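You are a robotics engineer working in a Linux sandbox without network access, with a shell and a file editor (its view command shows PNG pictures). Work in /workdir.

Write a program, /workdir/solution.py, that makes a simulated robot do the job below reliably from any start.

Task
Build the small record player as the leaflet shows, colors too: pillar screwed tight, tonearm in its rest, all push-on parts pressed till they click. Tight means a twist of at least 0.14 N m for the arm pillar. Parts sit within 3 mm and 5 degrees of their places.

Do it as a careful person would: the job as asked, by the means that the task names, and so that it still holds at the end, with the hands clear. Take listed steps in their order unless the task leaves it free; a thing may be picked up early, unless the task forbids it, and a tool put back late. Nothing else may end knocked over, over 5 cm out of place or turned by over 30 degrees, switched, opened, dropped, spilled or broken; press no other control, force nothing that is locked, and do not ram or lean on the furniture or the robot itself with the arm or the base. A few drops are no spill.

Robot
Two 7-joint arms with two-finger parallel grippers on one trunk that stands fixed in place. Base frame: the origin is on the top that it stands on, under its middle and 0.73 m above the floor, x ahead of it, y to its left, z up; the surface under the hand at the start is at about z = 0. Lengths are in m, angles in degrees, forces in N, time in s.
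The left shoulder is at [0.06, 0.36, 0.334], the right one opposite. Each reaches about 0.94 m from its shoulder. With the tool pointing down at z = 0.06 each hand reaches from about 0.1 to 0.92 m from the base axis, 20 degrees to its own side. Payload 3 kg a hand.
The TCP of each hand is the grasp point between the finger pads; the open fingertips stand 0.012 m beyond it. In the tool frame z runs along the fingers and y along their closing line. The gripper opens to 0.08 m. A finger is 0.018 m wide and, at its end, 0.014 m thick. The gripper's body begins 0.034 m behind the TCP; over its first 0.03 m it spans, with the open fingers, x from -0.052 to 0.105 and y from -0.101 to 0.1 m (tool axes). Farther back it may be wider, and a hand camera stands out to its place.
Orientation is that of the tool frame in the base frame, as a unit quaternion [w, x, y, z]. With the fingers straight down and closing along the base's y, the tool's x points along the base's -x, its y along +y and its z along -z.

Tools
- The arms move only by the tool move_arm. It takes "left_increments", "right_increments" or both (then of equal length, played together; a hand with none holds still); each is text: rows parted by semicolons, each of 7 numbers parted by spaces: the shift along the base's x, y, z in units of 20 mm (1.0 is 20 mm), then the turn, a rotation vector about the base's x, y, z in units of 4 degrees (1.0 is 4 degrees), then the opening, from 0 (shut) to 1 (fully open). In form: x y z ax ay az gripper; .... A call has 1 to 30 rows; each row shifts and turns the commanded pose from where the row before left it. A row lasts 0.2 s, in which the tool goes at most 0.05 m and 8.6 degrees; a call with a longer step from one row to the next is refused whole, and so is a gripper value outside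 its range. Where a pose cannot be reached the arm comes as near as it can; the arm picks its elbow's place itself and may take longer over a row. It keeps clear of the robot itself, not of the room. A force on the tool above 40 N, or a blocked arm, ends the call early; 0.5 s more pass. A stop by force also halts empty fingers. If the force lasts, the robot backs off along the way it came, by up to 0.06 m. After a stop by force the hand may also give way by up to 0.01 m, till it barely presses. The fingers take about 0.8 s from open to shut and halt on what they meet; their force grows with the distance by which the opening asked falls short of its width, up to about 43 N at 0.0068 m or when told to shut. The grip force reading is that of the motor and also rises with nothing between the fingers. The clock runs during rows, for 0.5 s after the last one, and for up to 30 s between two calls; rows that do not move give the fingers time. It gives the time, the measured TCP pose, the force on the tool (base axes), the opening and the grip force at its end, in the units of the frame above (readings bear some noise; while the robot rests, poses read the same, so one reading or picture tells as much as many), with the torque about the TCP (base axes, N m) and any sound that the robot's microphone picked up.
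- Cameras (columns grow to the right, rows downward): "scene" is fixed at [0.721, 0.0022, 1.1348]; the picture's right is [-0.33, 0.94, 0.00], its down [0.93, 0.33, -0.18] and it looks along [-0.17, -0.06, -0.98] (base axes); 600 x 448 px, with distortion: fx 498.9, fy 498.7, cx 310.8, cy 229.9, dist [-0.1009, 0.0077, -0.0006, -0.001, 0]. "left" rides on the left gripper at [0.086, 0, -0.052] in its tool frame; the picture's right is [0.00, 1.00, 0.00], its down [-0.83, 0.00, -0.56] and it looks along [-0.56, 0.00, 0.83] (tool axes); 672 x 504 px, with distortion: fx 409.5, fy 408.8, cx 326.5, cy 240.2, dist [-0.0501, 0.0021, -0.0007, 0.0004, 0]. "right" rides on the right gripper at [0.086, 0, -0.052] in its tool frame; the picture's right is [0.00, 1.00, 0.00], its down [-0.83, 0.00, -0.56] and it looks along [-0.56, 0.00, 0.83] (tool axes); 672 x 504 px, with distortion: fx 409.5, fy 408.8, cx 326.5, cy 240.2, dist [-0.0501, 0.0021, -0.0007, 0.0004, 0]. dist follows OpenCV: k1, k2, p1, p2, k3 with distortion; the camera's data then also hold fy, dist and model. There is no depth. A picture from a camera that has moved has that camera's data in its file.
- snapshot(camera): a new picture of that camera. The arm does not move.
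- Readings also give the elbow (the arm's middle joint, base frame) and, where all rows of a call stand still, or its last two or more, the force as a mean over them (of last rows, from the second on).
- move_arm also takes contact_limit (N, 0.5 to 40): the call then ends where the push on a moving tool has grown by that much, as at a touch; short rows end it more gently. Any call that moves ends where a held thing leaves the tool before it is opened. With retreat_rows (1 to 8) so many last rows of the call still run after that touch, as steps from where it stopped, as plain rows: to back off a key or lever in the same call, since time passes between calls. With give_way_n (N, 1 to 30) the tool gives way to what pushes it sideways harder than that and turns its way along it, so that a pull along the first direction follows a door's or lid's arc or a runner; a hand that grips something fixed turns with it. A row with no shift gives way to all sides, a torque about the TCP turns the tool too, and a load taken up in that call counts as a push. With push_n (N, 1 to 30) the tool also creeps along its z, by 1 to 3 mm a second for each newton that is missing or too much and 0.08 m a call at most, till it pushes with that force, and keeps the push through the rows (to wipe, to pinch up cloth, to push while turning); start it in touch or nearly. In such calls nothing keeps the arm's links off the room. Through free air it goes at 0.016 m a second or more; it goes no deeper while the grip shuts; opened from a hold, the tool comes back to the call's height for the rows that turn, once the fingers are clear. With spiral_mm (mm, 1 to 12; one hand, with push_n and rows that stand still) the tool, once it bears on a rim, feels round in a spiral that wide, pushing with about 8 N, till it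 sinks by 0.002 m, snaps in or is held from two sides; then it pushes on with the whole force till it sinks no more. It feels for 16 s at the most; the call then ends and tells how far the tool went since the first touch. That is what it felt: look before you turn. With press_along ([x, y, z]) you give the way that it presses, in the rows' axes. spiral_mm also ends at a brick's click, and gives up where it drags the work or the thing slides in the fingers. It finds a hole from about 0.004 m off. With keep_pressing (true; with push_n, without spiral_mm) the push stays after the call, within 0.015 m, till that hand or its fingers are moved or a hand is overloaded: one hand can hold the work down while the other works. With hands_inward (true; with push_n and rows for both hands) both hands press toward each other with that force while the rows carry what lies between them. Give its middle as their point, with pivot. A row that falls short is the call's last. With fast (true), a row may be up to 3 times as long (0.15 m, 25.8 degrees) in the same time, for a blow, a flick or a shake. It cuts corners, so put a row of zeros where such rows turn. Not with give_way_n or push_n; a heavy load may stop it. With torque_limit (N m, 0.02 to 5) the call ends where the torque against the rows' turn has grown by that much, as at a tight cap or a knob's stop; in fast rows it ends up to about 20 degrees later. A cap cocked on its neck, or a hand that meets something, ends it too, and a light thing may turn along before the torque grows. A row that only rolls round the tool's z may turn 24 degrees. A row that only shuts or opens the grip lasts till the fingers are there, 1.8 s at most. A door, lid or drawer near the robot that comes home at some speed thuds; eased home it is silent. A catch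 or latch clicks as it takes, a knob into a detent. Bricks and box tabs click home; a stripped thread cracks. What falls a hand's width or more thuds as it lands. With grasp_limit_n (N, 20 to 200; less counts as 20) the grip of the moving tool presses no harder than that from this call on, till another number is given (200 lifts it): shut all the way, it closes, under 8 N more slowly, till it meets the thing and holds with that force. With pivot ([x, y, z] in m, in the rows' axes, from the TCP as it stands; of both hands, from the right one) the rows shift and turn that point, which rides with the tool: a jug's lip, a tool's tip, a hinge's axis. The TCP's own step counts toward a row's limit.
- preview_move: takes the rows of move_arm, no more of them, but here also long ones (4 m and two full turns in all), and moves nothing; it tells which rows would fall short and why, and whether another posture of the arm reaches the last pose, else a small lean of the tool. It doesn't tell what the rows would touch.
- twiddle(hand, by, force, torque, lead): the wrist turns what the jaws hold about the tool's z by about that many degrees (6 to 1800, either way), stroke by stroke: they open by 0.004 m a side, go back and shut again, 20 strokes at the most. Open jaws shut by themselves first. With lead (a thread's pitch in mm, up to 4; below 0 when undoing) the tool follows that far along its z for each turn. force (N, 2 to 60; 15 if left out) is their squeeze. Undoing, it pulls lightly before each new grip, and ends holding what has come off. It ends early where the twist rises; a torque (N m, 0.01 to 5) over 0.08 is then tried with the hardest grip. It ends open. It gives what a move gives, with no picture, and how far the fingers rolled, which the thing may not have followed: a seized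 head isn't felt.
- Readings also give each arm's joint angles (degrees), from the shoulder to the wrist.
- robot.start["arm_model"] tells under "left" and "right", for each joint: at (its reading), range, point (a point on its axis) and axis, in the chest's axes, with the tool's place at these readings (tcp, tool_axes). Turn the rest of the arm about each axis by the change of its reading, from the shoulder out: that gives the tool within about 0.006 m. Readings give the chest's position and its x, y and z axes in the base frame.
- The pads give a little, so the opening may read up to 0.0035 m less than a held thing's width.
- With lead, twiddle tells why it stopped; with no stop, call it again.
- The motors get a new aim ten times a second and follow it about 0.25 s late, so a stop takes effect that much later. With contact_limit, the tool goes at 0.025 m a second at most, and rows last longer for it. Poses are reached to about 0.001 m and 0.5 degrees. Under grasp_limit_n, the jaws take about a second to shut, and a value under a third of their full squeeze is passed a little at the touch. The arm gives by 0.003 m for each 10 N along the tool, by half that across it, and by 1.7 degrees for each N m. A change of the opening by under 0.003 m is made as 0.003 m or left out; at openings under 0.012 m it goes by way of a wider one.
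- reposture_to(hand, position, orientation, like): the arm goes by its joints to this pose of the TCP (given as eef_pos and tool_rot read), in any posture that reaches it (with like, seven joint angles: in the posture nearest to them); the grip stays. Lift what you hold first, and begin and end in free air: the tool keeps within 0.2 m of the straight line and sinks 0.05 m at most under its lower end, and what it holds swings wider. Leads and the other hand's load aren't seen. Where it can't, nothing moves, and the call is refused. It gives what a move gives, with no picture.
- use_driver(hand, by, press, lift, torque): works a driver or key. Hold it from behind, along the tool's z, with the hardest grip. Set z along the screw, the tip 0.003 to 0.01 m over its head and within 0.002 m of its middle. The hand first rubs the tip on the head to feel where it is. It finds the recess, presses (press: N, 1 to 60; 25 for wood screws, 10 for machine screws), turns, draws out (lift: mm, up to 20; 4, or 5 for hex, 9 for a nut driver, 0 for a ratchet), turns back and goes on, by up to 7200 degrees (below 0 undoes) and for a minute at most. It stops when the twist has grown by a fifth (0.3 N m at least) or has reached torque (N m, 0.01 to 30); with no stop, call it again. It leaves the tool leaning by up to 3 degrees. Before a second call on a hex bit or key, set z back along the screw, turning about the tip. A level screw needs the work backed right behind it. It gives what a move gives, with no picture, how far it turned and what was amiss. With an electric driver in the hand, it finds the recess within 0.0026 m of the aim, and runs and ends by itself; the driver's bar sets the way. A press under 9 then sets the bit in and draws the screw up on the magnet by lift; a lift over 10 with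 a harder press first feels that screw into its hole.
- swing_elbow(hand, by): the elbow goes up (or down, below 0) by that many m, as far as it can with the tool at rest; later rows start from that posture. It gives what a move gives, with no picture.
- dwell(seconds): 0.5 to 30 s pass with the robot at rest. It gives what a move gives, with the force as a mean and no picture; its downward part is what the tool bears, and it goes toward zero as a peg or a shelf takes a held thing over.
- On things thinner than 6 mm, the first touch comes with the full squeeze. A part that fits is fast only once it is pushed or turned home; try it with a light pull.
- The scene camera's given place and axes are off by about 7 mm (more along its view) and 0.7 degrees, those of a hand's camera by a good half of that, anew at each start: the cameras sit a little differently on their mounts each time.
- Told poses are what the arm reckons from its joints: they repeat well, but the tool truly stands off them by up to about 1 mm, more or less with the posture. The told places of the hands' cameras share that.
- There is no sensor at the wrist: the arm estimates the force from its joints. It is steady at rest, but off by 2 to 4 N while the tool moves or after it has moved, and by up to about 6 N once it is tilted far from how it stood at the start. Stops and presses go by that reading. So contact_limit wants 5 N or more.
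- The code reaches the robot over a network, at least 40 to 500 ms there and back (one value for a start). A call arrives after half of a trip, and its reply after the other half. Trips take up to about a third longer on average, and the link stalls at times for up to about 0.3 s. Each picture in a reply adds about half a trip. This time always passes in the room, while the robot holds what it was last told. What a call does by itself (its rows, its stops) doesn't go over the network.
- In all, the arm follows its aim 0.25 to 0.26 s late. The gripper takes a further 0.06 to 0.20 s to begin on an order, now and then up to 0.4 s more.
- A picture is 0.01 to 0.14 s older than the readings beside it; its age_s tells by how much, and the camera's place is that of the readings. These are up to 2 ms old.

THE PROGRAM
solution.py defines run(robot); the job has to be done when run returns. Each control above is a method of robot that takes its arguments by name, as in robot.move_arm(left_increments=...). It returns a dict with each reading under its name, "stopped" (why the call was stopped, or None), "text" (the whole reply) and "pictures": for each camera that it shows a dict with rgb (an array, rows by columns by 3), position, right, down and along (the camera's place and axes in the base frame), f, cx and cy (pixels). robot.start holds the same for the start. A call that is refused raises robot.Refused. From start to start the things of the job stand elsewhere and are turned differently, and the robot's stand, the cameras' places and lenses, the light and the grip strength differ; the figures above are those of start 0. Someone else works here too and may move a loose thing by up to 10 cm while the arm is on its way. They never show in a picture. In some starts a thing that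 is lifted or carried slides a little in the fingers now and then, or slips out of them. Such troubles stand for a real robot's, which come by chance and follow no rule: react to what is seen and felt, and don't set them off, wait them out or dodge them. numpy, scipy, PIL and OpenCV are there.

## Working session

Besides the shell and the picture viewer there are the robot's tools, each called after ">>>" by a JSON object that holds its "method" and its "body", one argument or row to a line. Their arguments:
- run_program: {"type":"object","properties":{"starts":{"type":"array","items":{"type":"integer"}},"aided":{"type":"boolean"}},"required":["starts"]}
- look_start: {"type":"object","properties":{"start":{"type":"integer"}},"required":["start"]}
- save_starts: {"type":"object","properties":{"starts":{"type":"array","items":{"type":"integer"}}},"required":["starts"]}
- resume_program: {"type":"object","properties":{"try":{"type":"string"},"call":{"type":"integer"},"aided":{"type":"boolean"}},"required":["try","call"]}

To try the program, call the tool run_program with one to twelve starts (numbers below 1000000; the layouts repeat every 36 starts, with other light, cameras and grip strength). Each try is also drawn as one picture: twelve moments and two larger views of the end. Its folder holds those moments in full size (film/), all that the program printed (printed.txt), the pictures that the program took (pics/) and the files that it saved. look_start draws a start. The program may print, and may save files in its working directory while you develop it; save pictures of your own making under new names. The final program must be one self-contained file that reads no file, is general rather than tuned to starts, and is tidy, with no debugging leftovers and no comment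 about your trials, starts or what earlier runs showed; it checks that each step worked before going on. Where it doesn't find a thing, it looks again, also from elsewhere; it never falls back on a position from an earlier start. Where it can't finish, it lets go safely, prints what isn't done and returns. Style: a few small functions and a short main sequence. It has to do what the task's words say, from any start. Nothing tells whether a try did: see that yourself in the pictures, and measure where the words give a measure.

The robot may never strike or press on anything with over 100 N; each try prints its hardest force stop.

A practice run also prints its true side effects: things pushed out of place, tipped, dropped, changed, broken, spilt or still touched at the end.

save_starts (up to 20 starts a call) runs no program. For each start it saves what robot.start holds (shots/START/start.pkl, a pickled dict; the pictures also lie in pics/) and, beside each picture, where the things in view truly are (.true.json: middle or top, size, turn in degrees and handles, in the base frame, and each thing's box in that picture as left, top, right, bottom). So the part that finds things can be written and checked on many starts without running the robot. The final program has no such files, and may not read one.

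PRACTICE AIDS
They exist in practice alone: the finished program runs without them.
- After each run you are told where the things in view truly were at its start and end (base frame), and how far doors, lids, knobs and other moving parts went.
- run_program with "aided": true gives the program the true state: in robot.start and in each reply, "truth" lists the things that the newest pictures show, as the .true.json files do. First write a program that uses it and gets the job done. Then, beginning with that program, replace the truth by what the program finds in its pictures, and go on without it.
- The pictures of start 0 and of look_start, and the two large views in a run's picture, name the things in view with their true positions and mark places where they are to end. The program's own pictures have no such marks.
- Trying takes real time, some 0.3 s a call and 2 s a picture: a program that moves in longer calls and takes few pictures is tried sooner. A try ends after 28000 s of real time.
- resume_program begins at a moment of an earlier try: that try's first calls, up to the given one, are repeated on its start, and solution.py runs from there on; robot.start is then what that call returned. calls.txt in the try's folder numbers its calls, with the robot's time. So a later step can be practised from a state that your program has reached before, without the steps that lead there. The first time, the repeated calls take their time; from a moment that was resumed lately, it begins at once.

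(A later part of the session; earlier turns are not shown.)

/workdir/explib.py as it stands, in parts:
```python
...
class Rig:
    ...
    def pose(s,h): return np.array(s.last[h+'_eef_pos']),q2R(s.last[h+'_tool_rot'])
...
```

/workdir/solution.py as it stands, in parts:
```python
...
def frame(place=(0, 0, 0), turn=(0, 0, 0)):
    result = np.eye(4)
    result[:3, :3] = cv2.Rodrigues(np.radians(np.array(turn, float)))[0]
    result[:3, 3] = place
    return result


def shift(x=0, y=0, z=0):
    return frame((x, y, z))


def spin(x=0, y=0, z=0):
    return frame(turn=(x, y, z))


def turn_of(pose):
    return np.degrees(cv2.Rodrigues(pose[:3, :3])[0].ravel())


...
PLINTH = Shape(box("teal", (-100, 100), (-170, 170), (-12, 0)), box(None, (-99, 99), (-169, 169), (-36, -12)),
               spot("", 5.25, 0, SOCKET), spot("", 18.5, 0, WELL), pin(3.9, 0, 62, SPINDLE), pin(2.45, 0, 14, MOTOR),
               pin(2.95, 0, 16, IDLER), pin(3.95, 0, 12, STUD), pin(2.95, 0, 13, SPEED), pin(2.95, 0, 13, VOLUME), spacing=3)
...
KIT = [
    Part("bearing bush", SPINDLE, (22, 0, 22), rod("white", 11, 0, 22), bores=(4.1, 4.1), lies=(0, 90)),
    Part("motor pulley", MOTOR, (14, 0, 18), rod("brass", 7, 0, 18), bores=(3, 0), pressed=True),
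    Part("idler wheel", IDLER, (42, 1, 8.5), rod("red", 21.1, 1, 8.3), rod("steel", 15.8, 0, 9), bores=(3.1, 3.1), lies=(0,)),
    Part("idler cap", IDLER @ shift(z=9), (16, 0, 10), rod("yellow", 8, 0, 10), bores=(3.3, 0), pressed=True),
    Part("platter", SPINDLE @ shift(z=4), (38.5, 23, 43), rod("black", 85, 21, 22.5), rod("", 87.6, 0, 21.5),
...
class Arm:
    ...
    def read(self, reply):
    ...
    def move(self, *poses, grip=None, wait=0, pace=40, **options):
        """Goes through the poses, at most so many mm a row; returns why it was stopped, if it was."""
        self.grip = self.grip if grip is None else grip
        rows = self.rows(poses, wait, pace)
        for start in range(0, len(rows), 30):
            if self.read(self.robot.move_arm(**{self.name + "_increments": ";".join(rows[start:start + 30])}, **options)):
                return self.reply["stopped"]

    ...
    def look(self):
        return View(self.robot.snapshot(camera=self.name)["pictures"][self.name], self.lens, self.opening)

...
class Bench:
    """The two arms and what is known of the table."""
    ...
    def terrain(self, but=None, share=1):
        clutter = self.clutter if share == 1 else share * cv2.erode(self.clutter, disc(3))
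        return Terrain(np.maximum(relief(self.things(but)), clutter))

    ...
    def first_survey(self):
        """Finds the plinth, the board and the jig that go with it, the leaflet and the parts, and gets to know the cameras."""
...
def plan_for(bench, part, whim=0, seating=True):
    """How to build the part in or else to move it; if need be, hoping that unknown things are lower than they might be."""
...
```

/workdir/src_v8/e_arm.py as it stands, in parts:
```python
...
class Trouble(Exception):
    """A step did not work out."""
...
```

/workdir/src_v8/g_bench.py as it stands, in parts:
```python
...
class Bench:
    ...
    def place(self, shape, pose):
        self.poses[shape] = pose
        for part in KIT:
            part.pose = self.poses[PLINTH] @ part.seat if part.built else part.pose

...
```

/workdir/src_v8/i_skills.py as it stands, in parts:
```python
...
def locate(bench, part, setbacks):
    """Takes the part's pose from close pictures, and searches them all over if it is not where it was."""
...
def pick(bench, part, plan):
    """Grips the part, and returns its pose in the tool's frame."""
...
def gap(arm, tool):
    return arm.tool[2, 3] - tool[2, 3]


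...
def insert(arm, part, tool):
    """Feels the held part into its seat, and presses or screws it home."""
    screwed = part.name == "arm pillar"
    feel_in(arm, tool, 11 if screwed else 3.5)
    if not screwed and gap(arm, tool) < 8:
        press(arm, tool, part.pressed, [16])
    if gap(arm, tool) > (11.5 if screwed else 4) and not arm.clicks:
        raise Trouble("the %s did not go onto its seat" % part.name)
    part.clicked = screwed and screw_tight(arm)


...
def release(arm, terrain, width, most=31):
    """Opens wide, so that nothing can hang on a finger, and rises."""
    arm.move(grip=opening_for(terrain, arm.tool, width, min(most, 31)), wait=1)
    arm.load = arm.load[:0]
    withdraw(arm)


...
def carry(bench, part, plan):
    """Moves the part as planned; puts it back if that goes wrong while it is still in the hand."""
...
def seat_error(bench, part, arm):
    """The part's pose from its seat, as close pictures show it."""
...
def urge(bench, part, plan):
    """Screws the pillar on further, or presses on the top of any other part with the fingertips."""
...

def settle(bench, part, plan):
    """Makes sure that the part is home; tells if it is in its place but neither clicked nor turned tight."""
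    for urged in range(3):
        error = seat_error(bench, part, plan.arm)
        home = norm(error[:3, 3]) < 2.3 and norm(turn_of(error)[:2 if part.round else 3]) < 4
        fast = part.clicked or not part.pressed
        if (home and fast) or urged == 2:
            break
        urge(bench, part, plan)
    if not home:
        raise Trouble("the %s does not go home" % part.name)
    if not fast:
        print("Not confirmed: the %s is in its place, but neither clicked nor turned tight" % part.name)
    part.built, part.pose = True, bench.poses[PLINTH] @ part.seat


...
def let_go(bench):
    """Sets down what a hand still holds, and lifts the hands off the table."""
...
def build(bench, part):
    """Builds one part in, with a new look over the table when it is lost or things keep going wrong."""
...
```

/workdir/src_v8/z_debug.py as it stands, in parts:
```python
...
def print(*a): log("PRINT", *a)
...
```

View /workdir/tmp/a.png

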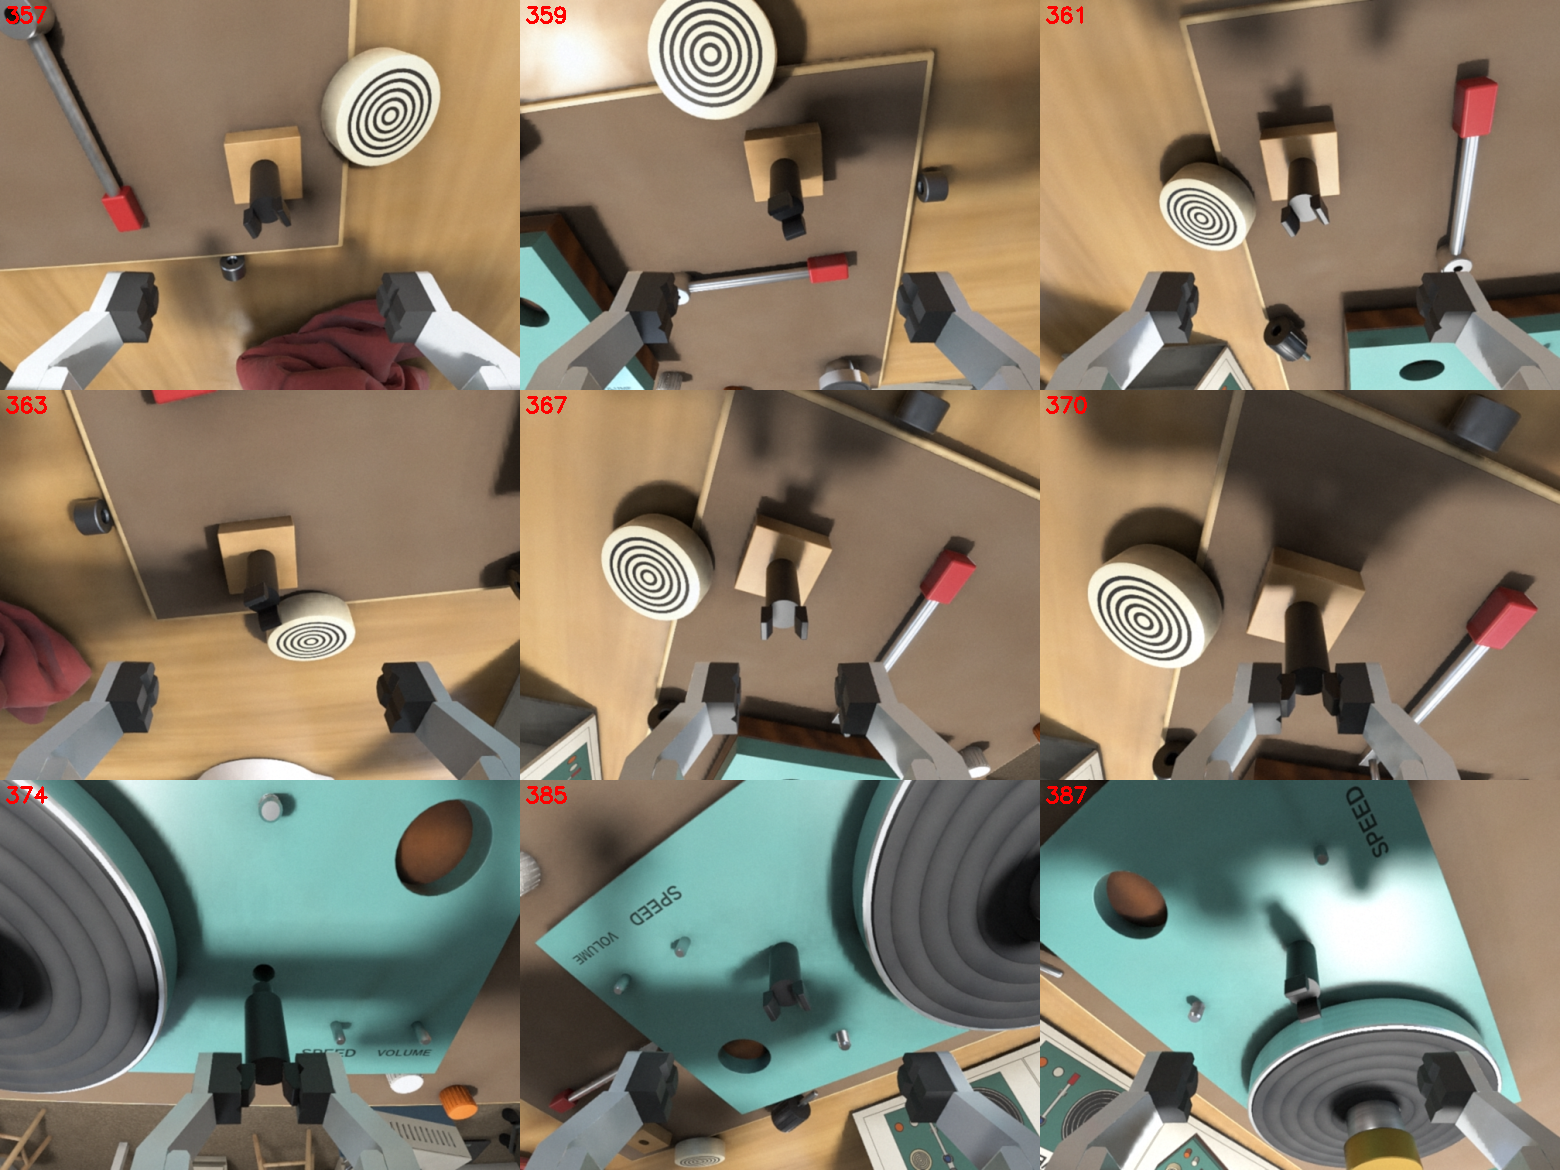

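```bash
cd /workdir && python - <<'EOF'
f='src/i_skills.py'; s=open(f).read()
old=s[s.index('def settle('):s.index('    if not home:')]
new='''def straighten(bench, part, plan, twist):
    """Grips a part that stands turned by that angle on its seat, and turns it into line."""
    part.pose = frame(part.pose[:3, 3], turn_of(plan.goal @ spin(z=twist)))
    pick(bench, part, plan)
    plan.arm.move(plan.arm.tool @ spin(z=twist), wait=2)
    release(plan.arm, bench.terrain(part), plan.grasp.width)


def settle(bench, part, plan):
    """Makes sure that the part is home; tells if it is in its place but neither clicked nor turned tight."""
    for tries_left in (3, 2, 1, 0):
        error = seat_error(bench, part, plan.arm)
        turn = turn_of(error) * (1, 1, not part.round)
        home = norm(error[:3, 3]) < 2.3 and norm(turn) < 4
        fast = part.clicked or not part.pressed
        if (home and fast) or not tries_left:
            break
        if part.pressed and abs(turn[2]) > 2.5:
            straighten(bench, part, plan, turn[2])
        else:
            urge(bench, part, plan)
'''
open(f,'w').write(s.replace(old,new))
EOF
cat > x_twist.py <<'EOF'
CHANCE = np.random.default_rng(int(time.time() * 1e6) % 100000)
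_insert2 = insert
def insert(arm, part, tool):
    twist = STATE.pop("twist", 0); log("TWIST", twist)
    return _insert2(arm, part, tool @ spin(z=twist))
def _run(robot):
    bench = Bench(robot); bench.first_survey(); part = KIT[6]
    STATE["twist"] = CHANCE.choice([-1, 1]) * CHANCE.uniform(6, 24)
    for k in range(6):
        try:
            locate(bench, part, 1); plan = plan_for(bench, part); carry(bench, part, plan)
            if plan.host is PLINTH: break
        except Trouble as t:
            log("TROUBLE", t); let_go(bench)
            if part.pose is None: return
    try:
        log("==== A"); settle(bench, part, plan)
    except Trouble as t: log("TROUBLE", t); let_go(bench)
    try:
        part.built = False; log("==== B clicked", part.clicked)
        part.pose = frame(part.pose[:3, 3], turn_of(plan.goal)); pick(bench, part, plan); arm = plan.arm
        for k in range(2): arm.move(arm.tool @ spin(z=5), wait=2, grasp_limit_n=200)
        release(arm, bench.terrain(part), 19); seat_error(bench, part, arm)
        log("==== C"); part.pose = frame(part.pose[:3, 3], turn_of(plan.goal)); pick(bench, part, plan)
        for k in range(5):
            arm.move(shift(z=3) @ arm.tool, wait=2, grasp_limit_n=200); arm.look()
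            log([(t["name"], t["centre"], t["tilt"]) for t in STATE["truth"] if t["name"] in ("player plinth", "arm rest", "player platter")])
    except Trouble as t: log("TROUBLE", t)
EOF
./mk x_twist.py
```

```text
1550 solution.py
```

>>> {"method": "run_program", "body": {
  "starts": [378,380,377,373,371],
  "aided": true
}}

```text
start 378: the program ran to its end; ended at 380 s after 189 calls; force stops 0; side effects: rp rest is still touched; picture: runs/050_start378/film.png
truly, at the start (base frame, m): idler wheel middle [0.707, -0.098, 0.014], turned -63.0 degrees; bearing bush middle [0.568, -0.24, 0.02], turned 93.0 degrees; player platter middle [0.439, -0.297, 0.031], turned 90.0 degrees; record weight middle [0.581, -0.338, 0.018], turned 23.0 degrees; kit tonearm middle [0.492, 0.271, 0.02], turned -176.0 degrees; counterweight middle [0.428, 0.409, 0.009], turned 179.0 degrees; speaker unit middle [0.652, 0.353, 0.022], turned 173.0 degrees; motor pulley middle [0.726, -0.393, 0.007], turned 4.0 degrees; arm pillar middle [0.37, 0.14, 0.023], turned -156.0 degrees; arm rest middle [0.551, 0.399, 0.017], turned 20.0 degrees; pivot cap middle [0.709, 0.38, 0.016], turned -2.0 degrees; speaker grille middle [0.334, 0.293, 0.015], turned -135.0 degrees; ribbed knob middle [0.652, 0.169, 0.019], turned -66.0 degrees; ribbed knob middle [0.693, 0.23, 0.019], turned 134.0 degrees; player plinth middle [0.516, 0.0, 0.058], turned 90.0 degrees; brown project board middle [0.531, 0.0, 0.012], turned 90.0 degrees
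truly, at the end (base frame, m): idler wheel middle [0.707, -0.098, 0.014], turned -62.0 degrees; bearing bush middle [0.568, -0.24, 0.02], turned 93.0 degrees; player platter middle [0.439, -0.297, 0.031], turned 90.0 degrees; record weight middle [0.581, -0.338, 0.018], turned 23.0 degrees; kit tonearm middle [0.492, 0.271, 0.02], turned -176.0 degrees; counterweight middle [0.428, 0.409, 0.009], turned 179.0 degrees; speaker unit middle [0.652, 0.353, 0.022], turned 173.0 degrees; motor pulley middle [0.726, -0.393, 0.007], turned 4.0 degrees; idler cap middle [0.38, -0.104, 0.014], turned -26.0 degrees; arm rest middle [0.536, 0.057, 0.075], turned 68.0 degrees; pivot cap middle [0.709, 0.38, 0.016], turned -2.0 degrees; speaker grille middle [0.334, 0.293, 0.015], turned -135.0 degrees; ribbed knob middle [0.652, 0.169, 0.019], turned -66.0 degrees; ribbed knob middle [0.693, 0.23, 0.019], turned 134.0 degrees; player plinth middle [0.517, 0.001, 0.068], turned 91.0 degrees; brown project board middle [0.531, 0.0, 0.012], turned 90.0 degrees
not built: ['bearing bush', 'motor pulley', 'idler wheel', 'idler cap', 'platter', 'record weight', 'arm rest', 'arm pillar', 'tonearm', 'counterweight', 'pivot cap', 'speaker', 'orange knob', 'white knob', 'grille']

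start 380: the program ran to its end; ended at 423 s after 210 calls; force stops 0; side effects: rp rest is still touched; picture: runs/050_start380/film.png
truly, at the start (base frame, m): idler wheel middle [0.702, -0.223, 0.014], turned -163.0 degrees; bearing bush middle [0.673, -0.064, 0.02], turned 58.0 degrees; player platter middle [0.439, -0.297, 0.031], turned 90.0 degrees; record weight middle [0.571, -0.361, 0.018], turned 108.0 degrees; kit tonearm middle [0.447, 0.222, 0.02], turned 90.0 degrees; counterweight middle [0.501, 0.368, 0.016], turned 164.0 degrees; speaker unit middle [0.605, 0.349, 0.022], turned 180.0 degrees; motor pulley middle [0.627, -0.197, 0.016], turned -30.0 degrees; idler cap middle [0.629, -0.373, 0.014], turned -37.0 degrees; arm pillar middle [0.692, 0.099, 0.023], turned 27.0 degrees; arm rest middle [0.697, 0.323, 0.017], turned -90.0 degrees; pivot cap middle [0.711, 0.366, 0.016], turned -31.0 degrees; speaker grille middle [0.583, 0.464, 0.009], turned 92.0 degrees; ribbed knob middle [0.645, 0.222, 0.019], turned 169.0 degrees; ribbed knob middle [0.669, -0.013, 0.019], turned 123.0 degrees; player plinth middle [0.516, 0.0, 0.058], turned 90.0 degrees
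truly, at the end (base frame, m): idler wheel middle [0.702, -0.223, 0.014], turned -163.0 degrees; bearing bush middle [0.673, -0.064, 0.02], turned 58.0 degrees; player platter middle [0.439, -0.297, 0.031], turned 90.0 degrees; record weight middle [0.571, -0.361, 0.018], turned 108.0 degrees; kit tonearm middle [0.447, 0.222, 0.02], turned 90.0 degrees; counterweight middle [0.501, 0.368, 0.016], turned 164.0 degrees; speaker unit middle [0.605, 0.349, 0.022], turned 180.0 degrees; motor pulley middle [0.626, -0.198, 0.016], turned -119.0 degrees; idler cap middle [0.629, -0.373, 0.014], turned -37.0 degrees; arm pillar middle [0.693, 0.096, 0.022], turned -63.0 degrees; arm rest middle [0.536, 0.058, 0.075], turned -112.0 degrees; pivot cap middle [0.711, 0.366, 0.016], turned -31.0 degrees; speaker grille middle [0.583, 0.464, 0.009], turned 92.0 degrees; ribbed knob middle [0.645, 0.222, 0.019], turned 169.0 degrees; ribbed knob middle [0.669, -0.013, 0.019], turned 123.0 degrees; player plinth middle [0.517, 0.002, 0.069], turned 91.0 degrees
not built: ['bearing bush', 'motor pulley', 'idler wheel', 'idler cap', 'platter', 'record weight', 'arm rest', 'arm pillar', 'tonearm', 'counterweight', 'pivot cap', 'speaker', 'orange knob', 'white knob', 'grille']

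start 377: the program ran to its end; ended at 382 s after 213 calls; force stops 0; side effects: rp rest is still touched; picture: runs/050_start377/film.png
truly, at the start (base frame, m): idler wheel middle [0.756, -0.318, 0.014], turned -81.0 degrees; bearing bush middle [0.413, 0.068, 0.02], turned 34.0 degrees; player platter middle [0.489, -0.247, 0.031], turned 90.0 degrees; record weight middle [0.664, -0.32, 0.018], turned 65.0 degrees; kit tonearm middle [0.497, 0.272, 0.02], turned 90.0 degrees; counterweight middle [0.47, 0.444, 0.016], turned -87.0 degrees; speaker unit middle [0.538, 0.51, 0.013], turned -53.0 degrees; motor pulley middle [0.756, -0.176, 0.016], turned -72.0 degrees; idler cap middle [0.708, 0.119, 0.014], turned -65.0 degrees; arm pillar middle [0.667, 0.323, 0.023], turned -55.0 degrees; arm rest middle [0.429, 0.432, 0.017], turned -87.0 degrees; pivot cap middle [0.591, 0.323, 0.016], turned -172.0 degrees; speaker grille middle [0.716, 0.408, 0.018], turned 91.0 degrees; ribbed knob middle [0.669, 0.278, 0.019], turned 24.0 degrees; ribbed knob middle [0.454, 0.333, 0.019], turned -88.0 degrees; red shorts middle [0.396, 0.629, 0.034], its own corners (two of the hem, then the upper outer ends) [[0.442, 0.619, 0.001], [0.433, 0.748, 0.001], [0.329, 0.747, 0.005], [0.303, 0.599, 0.002]], the middle of its top edge [0.376, 0.705, 0.001], 18% lying open
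truly, at the end (base frame, m): idler wheel middle [0.756, -0.318, 0.014], turned -81.0 degrees; bearing bush middle [0.413, 0.068, 0.02], turned 34.0 degrees; player platter middle [0.489, -0.247, 0.031], turned 90.0 degrees; record weight middle [0.664, -0.32, 0.018], turned 65.0 degrees; kit tonearm middle [0.497, 0.272, 0.02], turned 90.0 degrees; counterweight middle [0.47, 0.444, 0.016], turned -87.0 degrees; speaker unit middle [0.538, 0.51, 0.013], turned -53.0 degrees; motor pulley middle [0.754, -0.176, 0.016], turned -161.0 degrees; idler cap middle [0.708, 0.119, 0.014], turned -65.0 degrees; arm pillar middle [0.664, 0.321, 0.022], turned -144.0 degrees; arm rest middle [0.586, 0.106, 0.072], turned 99.0 degrees; pivot cap middle [0.591, 0.323, 0.016], turned -172.0 degrees; speaker grille middle [0.716, 0.408, 0.018], turned 91.0 degrees; ribbed knob middle [0.669, 0.278, 0.019], turned 24.0 degrees; ribbed knob middle [0.454, 0.333, 0.019], turned -88.0 degrees; player plinth middle [0.566, 0.05, 0.066], turned 90.0 degrees
not built: ['bearing bush', 'motor pulley', 'idler wheel', 'idler cap', 'platter', 'record weight', 'arm rest', 'arm pillar', 'tonearm', 'counterweight', 'pivot cap', 'speaker', 'orange knob', 'white knob', 'grille']

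start 373: the program ran to its end; ended at 313 s after 165 calls; force stops 0; side effects: rp rest is still touched; picture: runs/050_start373/film.png
truly, at the start (base frame, m): idler wheel middle [0.656, -0.303, 0.014], turned 144.0 degrees; bearing bush middle [0.645, -0.061, 0.02], turned -31.0 degrees; player platter middle [0.439, -0.297, 0.031], turned 90.0 degrees; record weight middle [0.569, -0.372, 0.018], turned 104.0 degrees; kit tonearm middle [0.398, 0.241, 0.02], turned 93.0 degrees; counterweight middle [0.52, 0.379, 0.016], turned -167.0 degrees; speaker unit middle [0.65, 0.416, 0.018], turned 61.0 degrees; motor pulley middle [0.456, -0.411, 0.008], turned 138.0 degrees; idler cap middle [0.626, -0.22, 0.014], turned 128.0 degrees; arm pillar middle [0.702, 0.32, 0.023], turned 129.0 degrees; arm rest middle [0.596, 0.337, 0.017], turned 115.0 degrees; pivot cap middle [0.668, 0.221, 0.016], turned -101.0 degrees; speaker grille middle [0.325, 0.356, 0.014], turned 145.0 degrees; ribbed knob middle [0.617, 0.226, 0.019], turned 3.0 degrees; ribbed knob middle [0.719, 0.424, 0.012], turned 163.0 degrees; player plinth middle [0.516, 0.0, 0.058], turned 90.0 degrees
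truly, at the end (base frame, m): idler wheel middle [0.656, -0.303, 0.014], turned 144.0 degrees; bearing bush middle [0.645, -0.061, 0.02], turned -31.0 degrees; player platter middle [0.439, -0.297, 0.031], turned 90.0 degrees; record weight middle [0.569, -0.372, 0.018], turned 104.0 degrees; kit tonearm middle [0.398, 0.241, 0.02], turned 93.0 degrees; counterweight middle [0.52, 0.379, 0.016], turned -167.0 degrees; speaker unit middle [0.65, 0.416, 0.018], turned 61.0 degrees; motor pulley middle [0.456, -0.411, 0.008], turned 137.0 degrees; idler cap middle [0.626, -0.22, 0.014], turned 128.0 degrees; arm pillar middle [0.699, 0.321, 0.022], turned 170.0 degrees; arm rest middle [0.536, 0.057, 0.076], turned -90.0 degrees; pivot cap middle [0.668, 0.221, 0.016], turned -101.0 degrees; speaker grille middle [0.325, 0.356, 0.014], turned 145.0 degrees; ribbed knob middle [0.617, 0.226, 0.019], turned 3.0 degrees; ribbed knob middle [0.719, 0.424, 0.012], turned 163.0 degrees; player plinth middle [0.516, 0.001, 0.069], turned 91.0 degrees
not built: ['bearing bush', 'motor pulley', 'idler wheel', 'idler cap', 'platter', 'record weight', 'arm rest', 'arm pillar', 'tonearm', 'counterweight', 'pivot cap', 'speaker', 'orange knob', 'white knob', 'grille']

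start 371: the program ran to its end; ended at 475 s after 215 calls; force stops 0; side effects: rp rest is still touched; picture: runs/050_start371/film.png
truly, at the start (base frame, m): idler wheel middle [0.706, -0.18, 0.014], turned -35.0 degrees; bearing bush middle [0.666, -0.259, 0.02], turned 96.0 degrees; player platter middle [0.439, -0.297, 0.031], turned 90.0 degrees; record weight middle [0.593, -0.267, 0.018], turned -168.0 degrees; kit tonearm middle [0.447, 0.222, 0.02], turned 90.0 degrees; counterweight middle [0.627, 0.339, 0.016], turned 78.0 degrees; speaker unit middle [0.573, 0.441, 0.013], turned 126.0 degrees; motor pulley middle [0.693, -0.051, 0.016], turned -124.0 degrees; idler cap middle [0.671, -0.365, 0.014], turned 161.0 degrees; arm pillar middle [0.39, 0.274, 0.023], turned 127.0 degrees; arm rest middle [0.466, 0.393, 0.017], turned -86.0 degrees; pivot cap middle [0.703, 0.245, 0.016], turned 1.0 degrees; speaker grille middle [0.468, 0.314, 0.018], turned 0.0 degrees; ribbed knob middle [0.577, 0.225, 0.019], turned -87.0 degrees; ribbed knob middle [0.681, 0.157, 0.019], turned 167.0 degrees; player plinth middle [0.516, 0.0, 0.058], turned 90.0 degrees
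truly, at the end (base frame, m): idler wheel middle [0.706, -0.18, 0.014], turned -35.0 degrees; bearing bush middle [0.666, -0.259, 0.02], turned 96.0 degrees; player platter middle [0.439, -0.297, 0.031], turned 90.0 degrees; record weight middle [0.593, -0.267, 0.018], turned -168.0 degrees; kit tonearm middle [0.447, 0.222, 0.02], turned 90.0 degrees; counterweight middle [0.627, 0.339, 0.016], turned 78.0 degrees; speaker unit middle [0.573, 0.441, 0.013], turned 126.0 degrees; motor pulley middle [0.695, -0.052, 0.016], turned -34.0 degrees; idler cap middle [0.671, -0.365, 0.014], turned 161.0 degrees; arm pillar middle [0.388, 0.272, 0.022], turned -144.0 degrees; arm rest middle [0.535, 0.057, 0.075], turned -107.0 degrees; pivot cap middle [0.703, 0.245, 0.016], turned 1.0 degrees; speaker grille middle [0.468, 0.314, 0.018], turned 0.0 degrees; ribbed knob middle [0.577, 0.225, 0.019], turned -86.0 degrees; ribbed knob middle [0.681, 0.157, 0.019], turned 167.0 degrees; player plinth middle [0.516, 0.001, 0.069], turned 91.0 degrees
not built: ['bearing bush', 'motor pulley', 'idler wheel', 'idler cap', 'platter', 'record weight', 'arm rest', 'arm pillar', 'tonearm', 'counterweight', 'pivot cap', 'speaker', 'orange knob', 'white knob', 'grille']
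```

```bash
cd /workdir; for s in 378 373 377 380 371; do echo "#### $s"; W=150 ./lg 050_start$s | sed -n '/^TWIST/,/==== C/p' | grep -v -E "^refit|^insert to|cl': 9" | sed "s/{'grasp_limit_n': 200}//" | if [ $s = 378 -o $s = 373 ]; then cat; else grep -E "TWIST|snap|seat_error|TROUBLE" | cut -c1-100 | head -4; fi; done; W=120 ./lg 050_start373 "==== C" | grep move
```

```text
#### 378
TWIST 22.606864963349466
 #88 l move {'cl': 7} p[537.1 55.3 87.8] w18.2 F[-0.6 -0.1 3.6] Tz-0.23 
 #89 l move {'cl': 16} p[536.5 55.4 86.6] w18.2 F[-2.8 -0.2 1.6] Tz-0.04 heard: snap / row 10: CONTACT
inserted: off [-0.4 -0.1 -0.8] clicks 1 False
==== A
seat_error fit 0.79 [-0.2 -0.2 0.9][-0.3 0.2 -13.8] TRUE d[-0.8 0.7 0.2] t0 y68.0
seat_error fit 0.77 [-0.2 -0.2 1.][-0.3 0.3 -13.5] TRUE d[-0.8 0.9 0.2] t0 y68.0
seat_error fit 0.82 [-0.1 0. 0.7][-0. 0.1 -14.7] TRUE d[-0.9 0.8 0.2] t0 y68.0
seat_error fit 0.81 [0. 0. 0.9][-0.1 0.1 -14.3] TRUE d[-0.8 0.9 0.2] t0 y68.0
TROUBLE the arm rest does not go home
==== B clicked True
 #161 l move  p[536.9 55.3 88.2] w20.1 F[1.2 2. 1.6] Tz0.06 
 #162 l move  p[537.1 55.2 88.3] w19.8 F[2.7 0.9 1.7] Tz0.02 
seat_error fit 0.76 [-0.1 -0. 0.8][-0.1 0.1 -12.9] TRUE d[-0.8 0.8 0.2] t0 y68.0
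==== C
#### 373
TWIST 15.607790379627815
 #84 l move {'cl': 7} p[536.5 56. 88.4] w18.4 F[0.3 1. 2.7] Tz-0.05 
 #85 l move {'cl': 16} p[536.7 55.6 88.3] w18.4 F[0.8 2. 3.] Tz-0.06 row 11: CONTACT
inserted: off [0.3 -0.6 0.6] clicks 0 False
==== A
seat_error fit 0.92 [0.1 -0.3 1.1][-0.1 -0. -15.1] TRUE d[-0.3 -0.3 1.2] t0 y-106.0
seat_error fit 0.89 [-0.2 -0.2 1.2][0.2 0. -0.8] TRUE d[-0.4 -0.3 1.2] t0 y-90.0
 #118 l move {'cl': 7} p[536. 56.8 102.4] w9.9 F[1.8 0.5 1.8] Tz-0.11 row 10: CONTACT
 #119 l move {'cl': 16} p[537.8 56.1 101.9] w9.9 F[-0.7 0.6 16.3] Tz-0.09 
 #120 l move {'cl': 26} p[536.8 56.7 101.4] w9.9 F[2.2 -0.5 2.2] Tz-0.08 heard: snap / row 13: CONTACT
seat_error fit 0.92 [0. -0. 0.2][0.1 0. -0.7] TRUE d[-0.5 -0.3 0.2] t0 y-90.0
==== B clicked True
 #137 l move  p[536.9 56.1 88.] w18.6 F[2.9 -0.3 -0.2] Tz0.41 
 #138 l move  p[536.7 56.1 88.] w19.3 F[0.5 0.5 0.2] Tz0.29 
seat_error fit 0.90 [-0. -0. 0.2][0. 0. -0.7] TRUE d[-0.4 -0.3 0.2] t0 y-90.0
==== C
#### 377
TWIST -9.967193920975463
 #113 l move {'cl': 16} p[586.2 105.7 87.6] w18.2 F[-0.1 1.2 -0.6] Tz0.10 heard: snap / row 10: CONT
seat_error fit 0.93 [-0. 0.1 0.8][0.2 -0. 8.5] TRUE d[0.4 0.9 -0.2] t0 y100.0
seat_error fit 0.95 [0. 0.1 0.8][0.2 -0.1 8.6] TRUE d[0.3 1. -0.2] t0 y100.0
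#### 380
TWIST 22.97427764590384
 #110 l move {'cl': 16} p[536. 55.4 87.5] w18.2 F[-1.9 0.8 -2.3] Tz-0.14 heard: snap / row 10: CONTA
seat_error fit 0.58 [-0.1 -0.1 0.9][-0.3 0.1 -4.5] TRUE d[0.2 0.2 0.3] t0 y-113.0
seat_error fit 0.63 [0. -0.2 1.2][-0.4 -0.3 -8.4] TRUE d[0.1 0.1 0.3] t0 y-113.0
#### 371
TWIST 18.134279503492905
 #115 l move {'cl': 16} p[535.8 55.7 88.5] w18.3 F[-1.7 1. 2.5] Tz-0.15 heard: snap / row 10: CONTAC
seat_error fit 0.88 [-0. 0.2 -0.2][0.4 0. -13.5] TRUE d[0.1 0.7 -0.5] t0 y-108.0
seat_error fit 0.94 [0. -0.1 0.9][-0.1 -0.1 -14.7] TRUE d[-0.1 0.8 -0.5] t0 y-108.0
 #154 l move {'cl': 9} p[536.5 55.9 88.4] w34.0 F[1.6 -0.4 0.8] Tz-0.14 
 #156 l move {'grasp_limit_n': 200} p[536.4 56. 88.4] w18.4 F[4. -1.5 -6.1] Tz-0.14 
 #158 l move {'grasp_limit_n': 200} p[535.7 56. 90.4] w18.4 F[0.6 -1.9 -11.2] Tz-0.08 
 #160 l move {'grasp_limit_n': 200} p[536.1 56.4 93.4] w18.4 F[1.6 -0.5 -12.2] Tz-0.19 
 #162 l move {'grasp_limit_n': 200} p[536. 55.3 96.6] w18.4 F[1.8 0.4 -12.4] Tz-0.39 
 #164 l move {'grasp_limit_n': 200} p[536.2 55.6 103.6] w18.4 F[-0.2 -0.3 -13.] Tz-0.17 
```

```bash
cd /workdir && python - <<'EOF'
f='src/i_skills.py'; s=open(f).read()
old=s[s.index('def settle('):s.index('    part.built, part.pose = True')]
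new='''def settle(bench, part, plan):
    """Makes sure that the part is home, and in line before it clicks; tells what is amiss with one that is in its place."""
    for tries_left in (3, 2, 1, 0):
        error = seat_error(bench, part, plan.arm)
        twist = 0 if part.round else turn_of(error)[2]
        home = norm(error[:3, 3]) < 2.3 and norm(turn_of(error)[:2 if part.round or part.clicked else 3]) < 4
        fast = part.clicked or not part.pressed
        if (home and fast) or not tries_left:
            break
        if abs(twist) > 2.5 and not fast:
            straighten(bench, part, plan, twist)
        else:
            urge(bench, part, plan)
    if not home:
        raise Trouble("the %s does not go home" % part.name)
    if not fast:
        print("Not confirmed: the %s is in its place, but neither clicked nor turned tight" % part.name)
    if abs(twist) > 4:
        print("Not in line: the %s clicked in turned by %.0f degrees" % (part.name, abs(twist)))
'''
s=s.replace(old,new)
def sub(a,b):
    global s
    assert s.count(a)==1,a; s=s.replace(a,b)
sub('"""Feels the held part into its seat, and presses or screws it home."""','"""Feels the held part into its seat, and presses or screws it home; the arm rest stays loose until it is seen to be in line."""')
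sub('    if not screwed and gap(arm, tool) < 8:','    if not screwed and part.name != "arm rest" and gap(arm, tool) < 8:')
sub('"""Grips a part that stands turned by that angle on its seat, and turns it into line."""','"""Grips a part that stands loose on its seat, turned by that angle, and turns it into line."""')
open(f,'w').write(s)
EOF
cat > x_twist.py <<'EOF'
CHANCE = np.random.default_rng(int(time.time() * 1e6) % 100000)
_insert2 = insert
def insert(arm, part, tool):
    a, r, twist = CHANCE.uniform(0, 6.283), CHANCE.uniform(1.8, 3.2), CHANCE.choice([-1, 1]) * CHANCE.uniform(6, 24)
    r, twist = (r, 0) if STATE["n"] < 3 else (0, twist)
    log("TWIST %.0f AIM %.1f" % (twist, r)); STATE["n"] += 1
    try: return _insert2(arm, part, shift(r * np.cos(a), r * np.sin(a)) @ tool @ spin(z=twist))
    finally: log("TOOL", dz(inv(tool) @ arm.tool))
def _run(robot):
    bench = Bench(robot); bench.first_survey(); part = KIT[6]; STATE["n"] = 0
    for k in range(7):
        if STATE["n"] >= 3 or part.clicked or part.pose is None: break
        try: locate(bench, part, 1); carry(bench, part, plan_for(bench, part))
        except Trouble as t: log("TROUBLE", t); let_go(bench)
    build(bench, part)
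EOF
./mk x_twist.py; awk 'length>150' src/i_skills.py
```

```text
1539 solution.py
```

>>> {"method": "run_program", "body": {
  "starts": [378,380,377,371],
  "aided": true
}}

```text
start 378: the program ran to its end; ended at 243 s after 109 calls; force stops 0; side effects: none; picture: runs/051_start378/film.png
truly, at the start (base frame, m): idler wheel middle [0.707, -0.098, 0.014], turned -63.0 degrees; bearing bush middle [0.568, -0.24, 0.02], turned 93.0 degrees; player platter middle [0.439, -0.297, 0.031], turned 90.0 degrees; record weight middle [0.581, -0.338, 0.018], turned 23.0 degrees; kit tonearm middle [0.492, 0.271, 0.02], turned -176.0 degrees; counterweight middle [0.428, 0.409, 0.009], turned 179.0 degrees; speaker unit middle [0.652, 0.353, 0.022], turned 173.0 degrees; motor pulley middle [0.726, -0.393, 0.007], turned 4.0 degrees; arm pillar middle [0.37, 0.14, 0.023], turned -156.0 degrees; arm rest middle [0.551, 0.399, 0.017], turned 20.0 degrees; pivot cap middle [0.709, 0.38, 0.016], turned -2.0 degrees; speaker grille middle [0.334, 0.293, 0.015], turned -135.0 degrees; ribbed knob middle [0.652, 0.169, 0.019], turned -66.0 degrees; ribbed knob middle [0.693, 0.23, 0.019], turned 134.0 degrees; player plinth middle [0.516, 0.0, 0.058], turned 90.0 degrees; brown project board middle [0.531, 0.0, 0.012], turned 90.0 degrees
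truly, at the end (base frame, m): idler wheel middle [0.707, -0.098, 0.014], turned -63.0 degrees; bearing bush middle [0.568, -0.24, 0.02], turned 93.0 degrees; player platter middle [0.439, -0.297, 0.031], turned 90.0 degrees; record weight middle [0.581, -0.338, 0.018], turned 23.0 degrees; kit tonearm middle [0.492, 0.271, 0.02], turned -176.0 degrees; counterweight middle [0.428, 0.409, 0.009], turned 179.0 degrees; speaker unit middle [0.652, 0.353, 0.022], turned 173.0 degrees; motor pulley middle [0.726, -0.393, 0.007], turned 4.0 degrees; idler cap middle [0.38, -0.104, 0.014], turned -26.0 degrees; arm rest middle [0.536, 0.056, 0.061], turned 90.0 degrees; pivot cap middle [0.709, 0.38, 0.016], turned -2.0 degrees; speaker grille middle [0.334, 0.293, 0.015], turned -135.0 degrees; ribbed knob middle [0.652, 0.169, 0.019], turned -66.0 degrees; ribbed knob middle [0.693, 0.23, 0.019], turned 134.0 degrees; player plinth middle [0.516, 0.0, 0.058], turned 90.0 degrees; brown project board middle [0.531, 0.0, 0.012], turned 90.0 degrees
not built: ['bearing bush', 'motor pulley', 'idler wheel', 'idler cap', 'platter', 'record weight', 'arm pillar', 'tonearm', 'counterweight', 'pivot cap', 'speaker', 'orange knob', 'white knob', 'grille']

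start 380: the program ran to its end; ended at 464 s after 231 calls; force stops 0; side effects: none; picture: runs/051_start380/film.png
truly, at the start (base frame, m): idler wheel middle [0.702, -0.223, 0.014], turned -163.0 degrees; bearing bush middle [0.673, -0.064, 0.02], turned 58.0 degrees; player platter middle [0.439, -0.297, 0.031], turned 90.0 degrees; record weight middle [0.571, -0.361, 0.018], turned 108.0 degrees; kit tonearm middle [0.447, 0.222, 0.02], turned 90.0 degrees; counterweight middle [0.501, 0.368, 0.016], turned 164.0 degrees; speaker unit middle [0.605, 0.349, 0.022], turned 180.0 degrees; motor pulley middle [0.627, -0.197, 0.016], turned -30.0 degrees; idler cap middle [0.629, -0.373, 0.014], turned -37.0 degrees; arm pillar middle [0.692, 0.099, 0.023], turned 27.0 degrees; arm rest middle [0.697, 0.323, 0.017], turned -90.0 degrees; pivot cap middle [0.711, 0.366, 0.016], turned -31.0 degrees; speaker grille middle [0.583, 0.464, 0.009], turned 92.0 degrees; ribbed knob middle [0.645, 0.222, 0.019], turned 169.0 degrees; ribbed knob middle [0.669, -0.013, 0.019], turned 123.0 degrees; player plinth middle [0.516, 0.0, 0.058], turned 90.0 degrees
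truly, at the end (base frame, m): idler wheel middle [0.702, -0.223, 0.014], turned -163.0 degrees; bearing bush middle [0.673, -0.064, 0.02], turned 58.0 degrees; player platter middle [0.439, -0.297, 0.031], turned 90.0 degrees; record weight middle [0.571, -0.361, 0.018], turned 108.0 degrees; kit tonearm middle [0.447, 0.222, 0.02], turned 90.0 degrees; counterweight middle [0.501, 0.368, 0.016], turned 164.0 degrees; speaker unit middle [0.605, 0.349, 0.022], turned 180.0 degrees; motor pulley middle [0.626, -0.198, 0.016], turned -119.0 degrees; idler cap middle [0.629, -0.373, 0.014], turned -37.0 degrees; arm pillar middle [0.69, 0.102, 0.022], turned 117.0 degrees; arm rest middle [0.536, 0.056, 0.062], turned -93.0 degrees; pivot cap middle [0.711, 0.366, 0.016], turned -31.0 degrees; speaker grille middle [0.583, 0.464, 0.009], turned 92.0 degrees; ribbed knob middle [0.645, 0.222, 0.019], turned 169.0 degrees; ribbed knob middle [0.669, -0.013, 0.019], turned 123.0 degrees; player plinth middle [0.516, 0.0, 0.058], turned 90.0 degrees
not built: ['bearing bush', 'motor pulley', 'idler wheel', 'idler cap', 'platter', 'record weight', 'arm pillar', 'tonearm', 'counterweight', 'pivot cap', 'speaker', 'orange knob', 'white knob', 'grille']

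start 377: the program ran to its end; ended at 437 s after 230 calls; force stops 0; side effects: none; picture: runs/051_start377/film.png
truly, at the start (base frame, m): idler wheel middle [0.756, -0.318, 0.014], turned -81.0 degrees; bearing bush middle [0.413, 0.068, 0.02], turned 34.0 degrees; player platter middle [0.489, -0.247, 0.031], turned 90.0 degrees; record weight middle [0.664, -0.32, 0.018], turned 65.0 degrees; kit tonearm middle [0.497, 0.272, 0.02], turned 90.0 degrees; counterweight middle [0.47, 0.444, 0.016], turned -87.0 degrees; speaker unit middle [0.538, 0.51, 0.013], turned -53.0 degrees; motor pulley middle [0.756, -0.176, 0.016], turned -72.0 degrees; idler cap middle [0.708, 0.119, 0.014], turned -65.0 degrees; arm pillar middle [0.667, 0.323, 0.023], turned -55.0 degrees; arm rest middle [0.429, 0.432, 0.017], turned -87.0 degrees; pivot cap middle [0.591, 0.323, 0.016], turned -172.0 degrees; speaker grille middle [0.716, 0.408, 0.018], turned 91.0 degrees; ribbed knob middle [0.669, 0.278, 0.019], turned 24.0 degrees; ribbed knob middle [0.454, 0.333, 0.019], turned -88.0 degrees; red shorts middle [0.396, 0.629, 0.034], its own corners (two of the hem, then the upper outer ends) [[0.442, 0.619, 0.001], [0.433, 0.748, 0.001], [0.329, 0.747, 0.005], [0.303, 0.599, 0.002]], the middle of its top edge [0.376, 0.705, 0.001], 18% lying open
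truly, at the end (base frame, m): idler wheel middle [0.756, -0.318, 0.014], turned -81.0 degrees; bearing bush middle [0.413, 0.068, 0.02], turned 34.0 degrees; player platter middle [0.489, -0.247, 0.031], turned 90.0 degrees; record weight middle [0.664, -0.32, 0.018], turned 65.0 degrees; kit tonearm middle [0.497, 0.272, 0.02], turned 90.0 degrees; counterweight middle [0.47, 0.444, 0.016], turned -87.0 degrees; speaker unit middle [0.538, 0.51, 0.013], turned -53.0 degrees; motor pulley middle [0.754, -0.176, 0.016], turned -161.0 degrees; idler cap middle [0.708, 0.119, 0.014], turned -65.0 degrees; arm pillar middle [0.664, 0.321, 0.022], turned -144.0 degrees; arm rest middle [0.586, 0.106, 0.061], turned 89.0 degrees; pivot cap middle [0.591, 0.323, 0.016], turned -172.0 degrees; speaker grille middle [0.716, 0.408, 0.018], turned 91.0 degrees; ribbed knob middle [0.669, 0.278, 0.019], turned 24.0 degrees; ribbed knob middle [0.454, 0.333, 0.019], turned -88.0 degrees; player plinth middle [0.566, 0.05, 0.058], turned 90.0 degrees
not built: ['bearing bush', 'motor pulley', 'idler wheel', 'idler cap', 'platter', 'record weight', 'arm pillar', 'tonearm', 'counterweight', 'pivot cap', 'speaker', 'orange knob', 'white knob', 'grille']

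start 371: the program ran to its end; ended at 548 s after 241 calls; force stops 0; side effects: none; picture: runs/051_start371/film.png
truly, at the start (base frame, m): idler wheel middle [0.706, -0.18, 0.014], turned -35.0 degrees; bearing bush middle [0.666, -0.259, 0.02], turned 96.0 degrees; player platter middle [0.439, -0.297, 0.031], turned 90.0 degrees; record weight middle [0.593, -0.267, 0.018], turned -168.0 degrees; kit tonearm middle [0.447, 0.222, 0.02], turned 90.0 degrees; counterweight middle [0.627, 0.339, 0.016], turned 78.0 degrees; speaker unit middle [0.573, 0.441, 0.013], turned 126.0 degrees; motor pulley middle [0.693, -0.051, 0.016], turned -124.0 degrees; idler cap middle [0.671, -0.365, 0.014], turned 161.0 degrees; arm pillar middle [0.39, 0.274, 0.023], turned 127.0 degrees; arm rest middle [0.466, 0.393, 0.017], turned -86.0 degrees; pivot cap middle [0.703, 0.245, 0.016], turned 1.0 degrees; speaker grille middle [0.468, 0.314, 0.018], turned 0.0 degrees; ribbed knob middle [0.577, 0.225, 0.019], turned -87.0 degrees; ribbed knob middle [0.681, 0.157, 0.019], turned 167.0 degrees; player plinth middle [0.516, 0.0, 0.058], turned 90.0 degrees
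truly, at the end (base frame, m): idler wheel middle [0.706, -0.18, 0.014], turned -35.0 degrees; bearing bush middle [0.666, -0.259, 0.02], turned 96.0 degrees; player platter middle [0.439, -0.297, 0.031], turned 90.0 degrees; record weight middle [0.593, -0.267, 0.018], turned -168.0 degrees; kit tonearm middle [0.447, 0.222, 0.02], turned 90.0 degrees; counterweight middle [0.627, 0.339, 0.016], turned 78.0 degrees; speaker unit middle [0.573, 0.441, 0.013], turned 126.0 degrees; motor pulley middle [0.692, -0.05, 0.016], turned 146.0 degrees; idler cap middle [0.671, -0.365, 0.014], turned 161.0 degrees; arm pillar middle [0.388, 0.272, 0.022], turned -144.0 degrees; arm rest middle [0.536, 0.056, 0.061], turned -90.0 degrees; pivot cap middle [0.703, 0.245, 0.016], turned 1.0 degrees; speaker grille middle [0.468, 0.314, 0.018], turned 0.0 degrees; ribbed knob middle [0.577, 0.225, 0.019], turned -87.0 degrees; ribbed knob middle [0.681, 0.157, 0.019], turned 167.0 degrees; player plinth middle [0.516, 0.0, 0.058], turned 90.0 degrees
not built: ['bearing bush', 'motor pulley', 'idler wheel', 'idler cap', 'platter', 'record weight', 'arm pillar', 'tonearm', 'counterweight', 'pivot cap', 'speaker', 'orange knob', 'white knob', 'grille']
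```

```bash
cd /workdir; for s in 378 380 377 371; do echo "#### $s"; W=400 ./lg 051_start$s | sed -n '/^TWIST/,$p' | grep -E "TWIST|spiral|snap|seat_error|TROUBLE|PRINT|^locate" | sed -E "s/\{'push_n[^}]*\}/SPIRAL/; s/ Tz[-0-9.]+//; s/TRUE d\[[^]]*\]//" | cut -c1-125; done
```

```text
#### 378
TWIST 0 AIM 2.8
 #90 l move SPIRAL p[536.1 55.9 86.6] w18.2 F[-2.1 1. 3.5] went: [-0.003, 0.0006, -0.0125] / heard: snap / row 10: it sank an
locate fit 0.90 [536.8 55.5 32.4] t0 y-0  t0 y90.0
seat_error fit 0.92 [-0. 0. -0.][0.1 0. -0.4]  t0 y90.0
#### 380
TWIST 0 AIM 2.9
 #88 l move SPIRAL p[536.1 55.5 88.3] w18.2 F[-1.1 0.2 2.] went: [0.0015, 0.0024, -0.0108] / row 10: it sank and bears again,
locate fit 0.87 [536.1 55.8 33.3] t0 y180  t0 y-90.0
TWIST 0 AIM 2.5
 #115 l move SPIRAL p[535.3 56.1 87.8] w18.2 F[-1.1 0.7 0.] went: [-0.0008, 0.0024, -0.0108] / row 10: it sank and bears agai
locate fit 0.85 [535.8 56.1 33.3] t0 y-180  t0 y-90.0
TWIST 0 AIM 2.4
 #142 l move SPIRAL p[536.3 54.7 87.7] w18.2 F[-0.5 0.7 0.4] went: [0.0026, -0.0009, -0.0109] / row 10: it sank and bears aga
locate fit 0.87 [535.9 55.7 33.3] t0 y180  t0 y-90.0
TWIST -23 AIM 0.0
seat_error fit 0.59 [-0.4 0.4 0.4][0.6 0.2 2.8]  t0 y-67.0
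seat_error fit 0.64 [-0.4 -0.1 1.6][0. 0.3 4.1]  t0 y-69.0
seat_error fit 0.83 [-0.3 0.3 1.1][0.3 0. 12.3]  t0 y-73.0
seat_error fit 0.89 [0.1 0.4 0.9][0.3 -0. -3.2]  t0 y-93.0
PRINT Not confirmed: the arm rest is in its place, but neither clicked nor turned tight
#### 377
TWIST 0 AIM 2.1
locate fit 0.92 [585.8 105.3 33.5] t0 y180  t0 y90.0
TWIST 0 AIM 2.3
 #138 l move SPIRAL p[586. 106.1 88.1] w18.2 F[-0.7 0.1 1.9] went: [0.0005, 0.0033, -0.0109] / row 10: it sank and bears agai
locate fit 0.88 [585.9 105.1 33.5] t0 y-180  t0 y91.0
TWIST 0 AIM 2.0
locate fit 0.92 [585.8 105.5 33.8] t0 y180  t0 y90.0
TWIST 10 AIM 0.0
seat_error fit 0.96 [-0.3 0.1 1.3][0.2 0. -11.6]  t0 y78.0
seat_error fit 0.95 [-0.3 0.1 1.2][0.2 0. -1.1]  t0 y89.0
 #220 l move {'cl': 16} p[586.1 105.2 101.8] w9.2 F[-0.3 -1.2 0.1] heard: snap / row 12: CONTACT
seat_error fit 0.95 [-0. 0.1 0.5][0.2 0. -1.]  t0 y89.0
#### 371
TWIST 0 AIM 3.0
 #119 l move SPIRAL p[537.7 55.2 88.1] w18.3 F[-1. 0.9 3.5] went: [0.0006, 0.003, -0.0108] / row 10: it sank and bears again,
locate fit 0.92 [535.9 55.4 33.8] t0 y179  t0 y-91.0
TWIST 0 AIM 3.0
 #146 l move SPIRAL p[536.1 55.6 88.4] w18.3 F[-0.1 -0.5 3.3] went: [0.0009, 0.003, -0.0112] / row 10: it sank and bears agai
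locate fit 0.95 [536.3 55.3 33.9] t0 y179  t0 y-90.0
TWIST 0 AIM 3.2
 #173 l move SPIRAL p[537.3 55.3 88.2] w18.3 F[-0.5 0.9 2.1] went: [0.0024, 0.0032, -0.0114] / row 10: it sank and bears agai
locate fit 0.93 [536.2 55.4 33.9] t0 y180  t0 y-90.0
TWIST -14 AIM 0.0
seat_error fit 0.91 [-0.1 0.1 1.1][0.4 -0.1 13.]  t0 y-76.0
seat_error fit 0.95 [-0.2 0.3 0.9][0.2 -0. -0.2]  t0 y-90.0
 #231 l move {'cl': 16} p[536.6 55.8 102.] w9.6 F[0.5 -0.5 0.9] heard: snap / row 11: CONTACT
seat_error fit 0.97 [-0. -0.1 0.3][0. 0. -0.3]  t0 y-90.0
```

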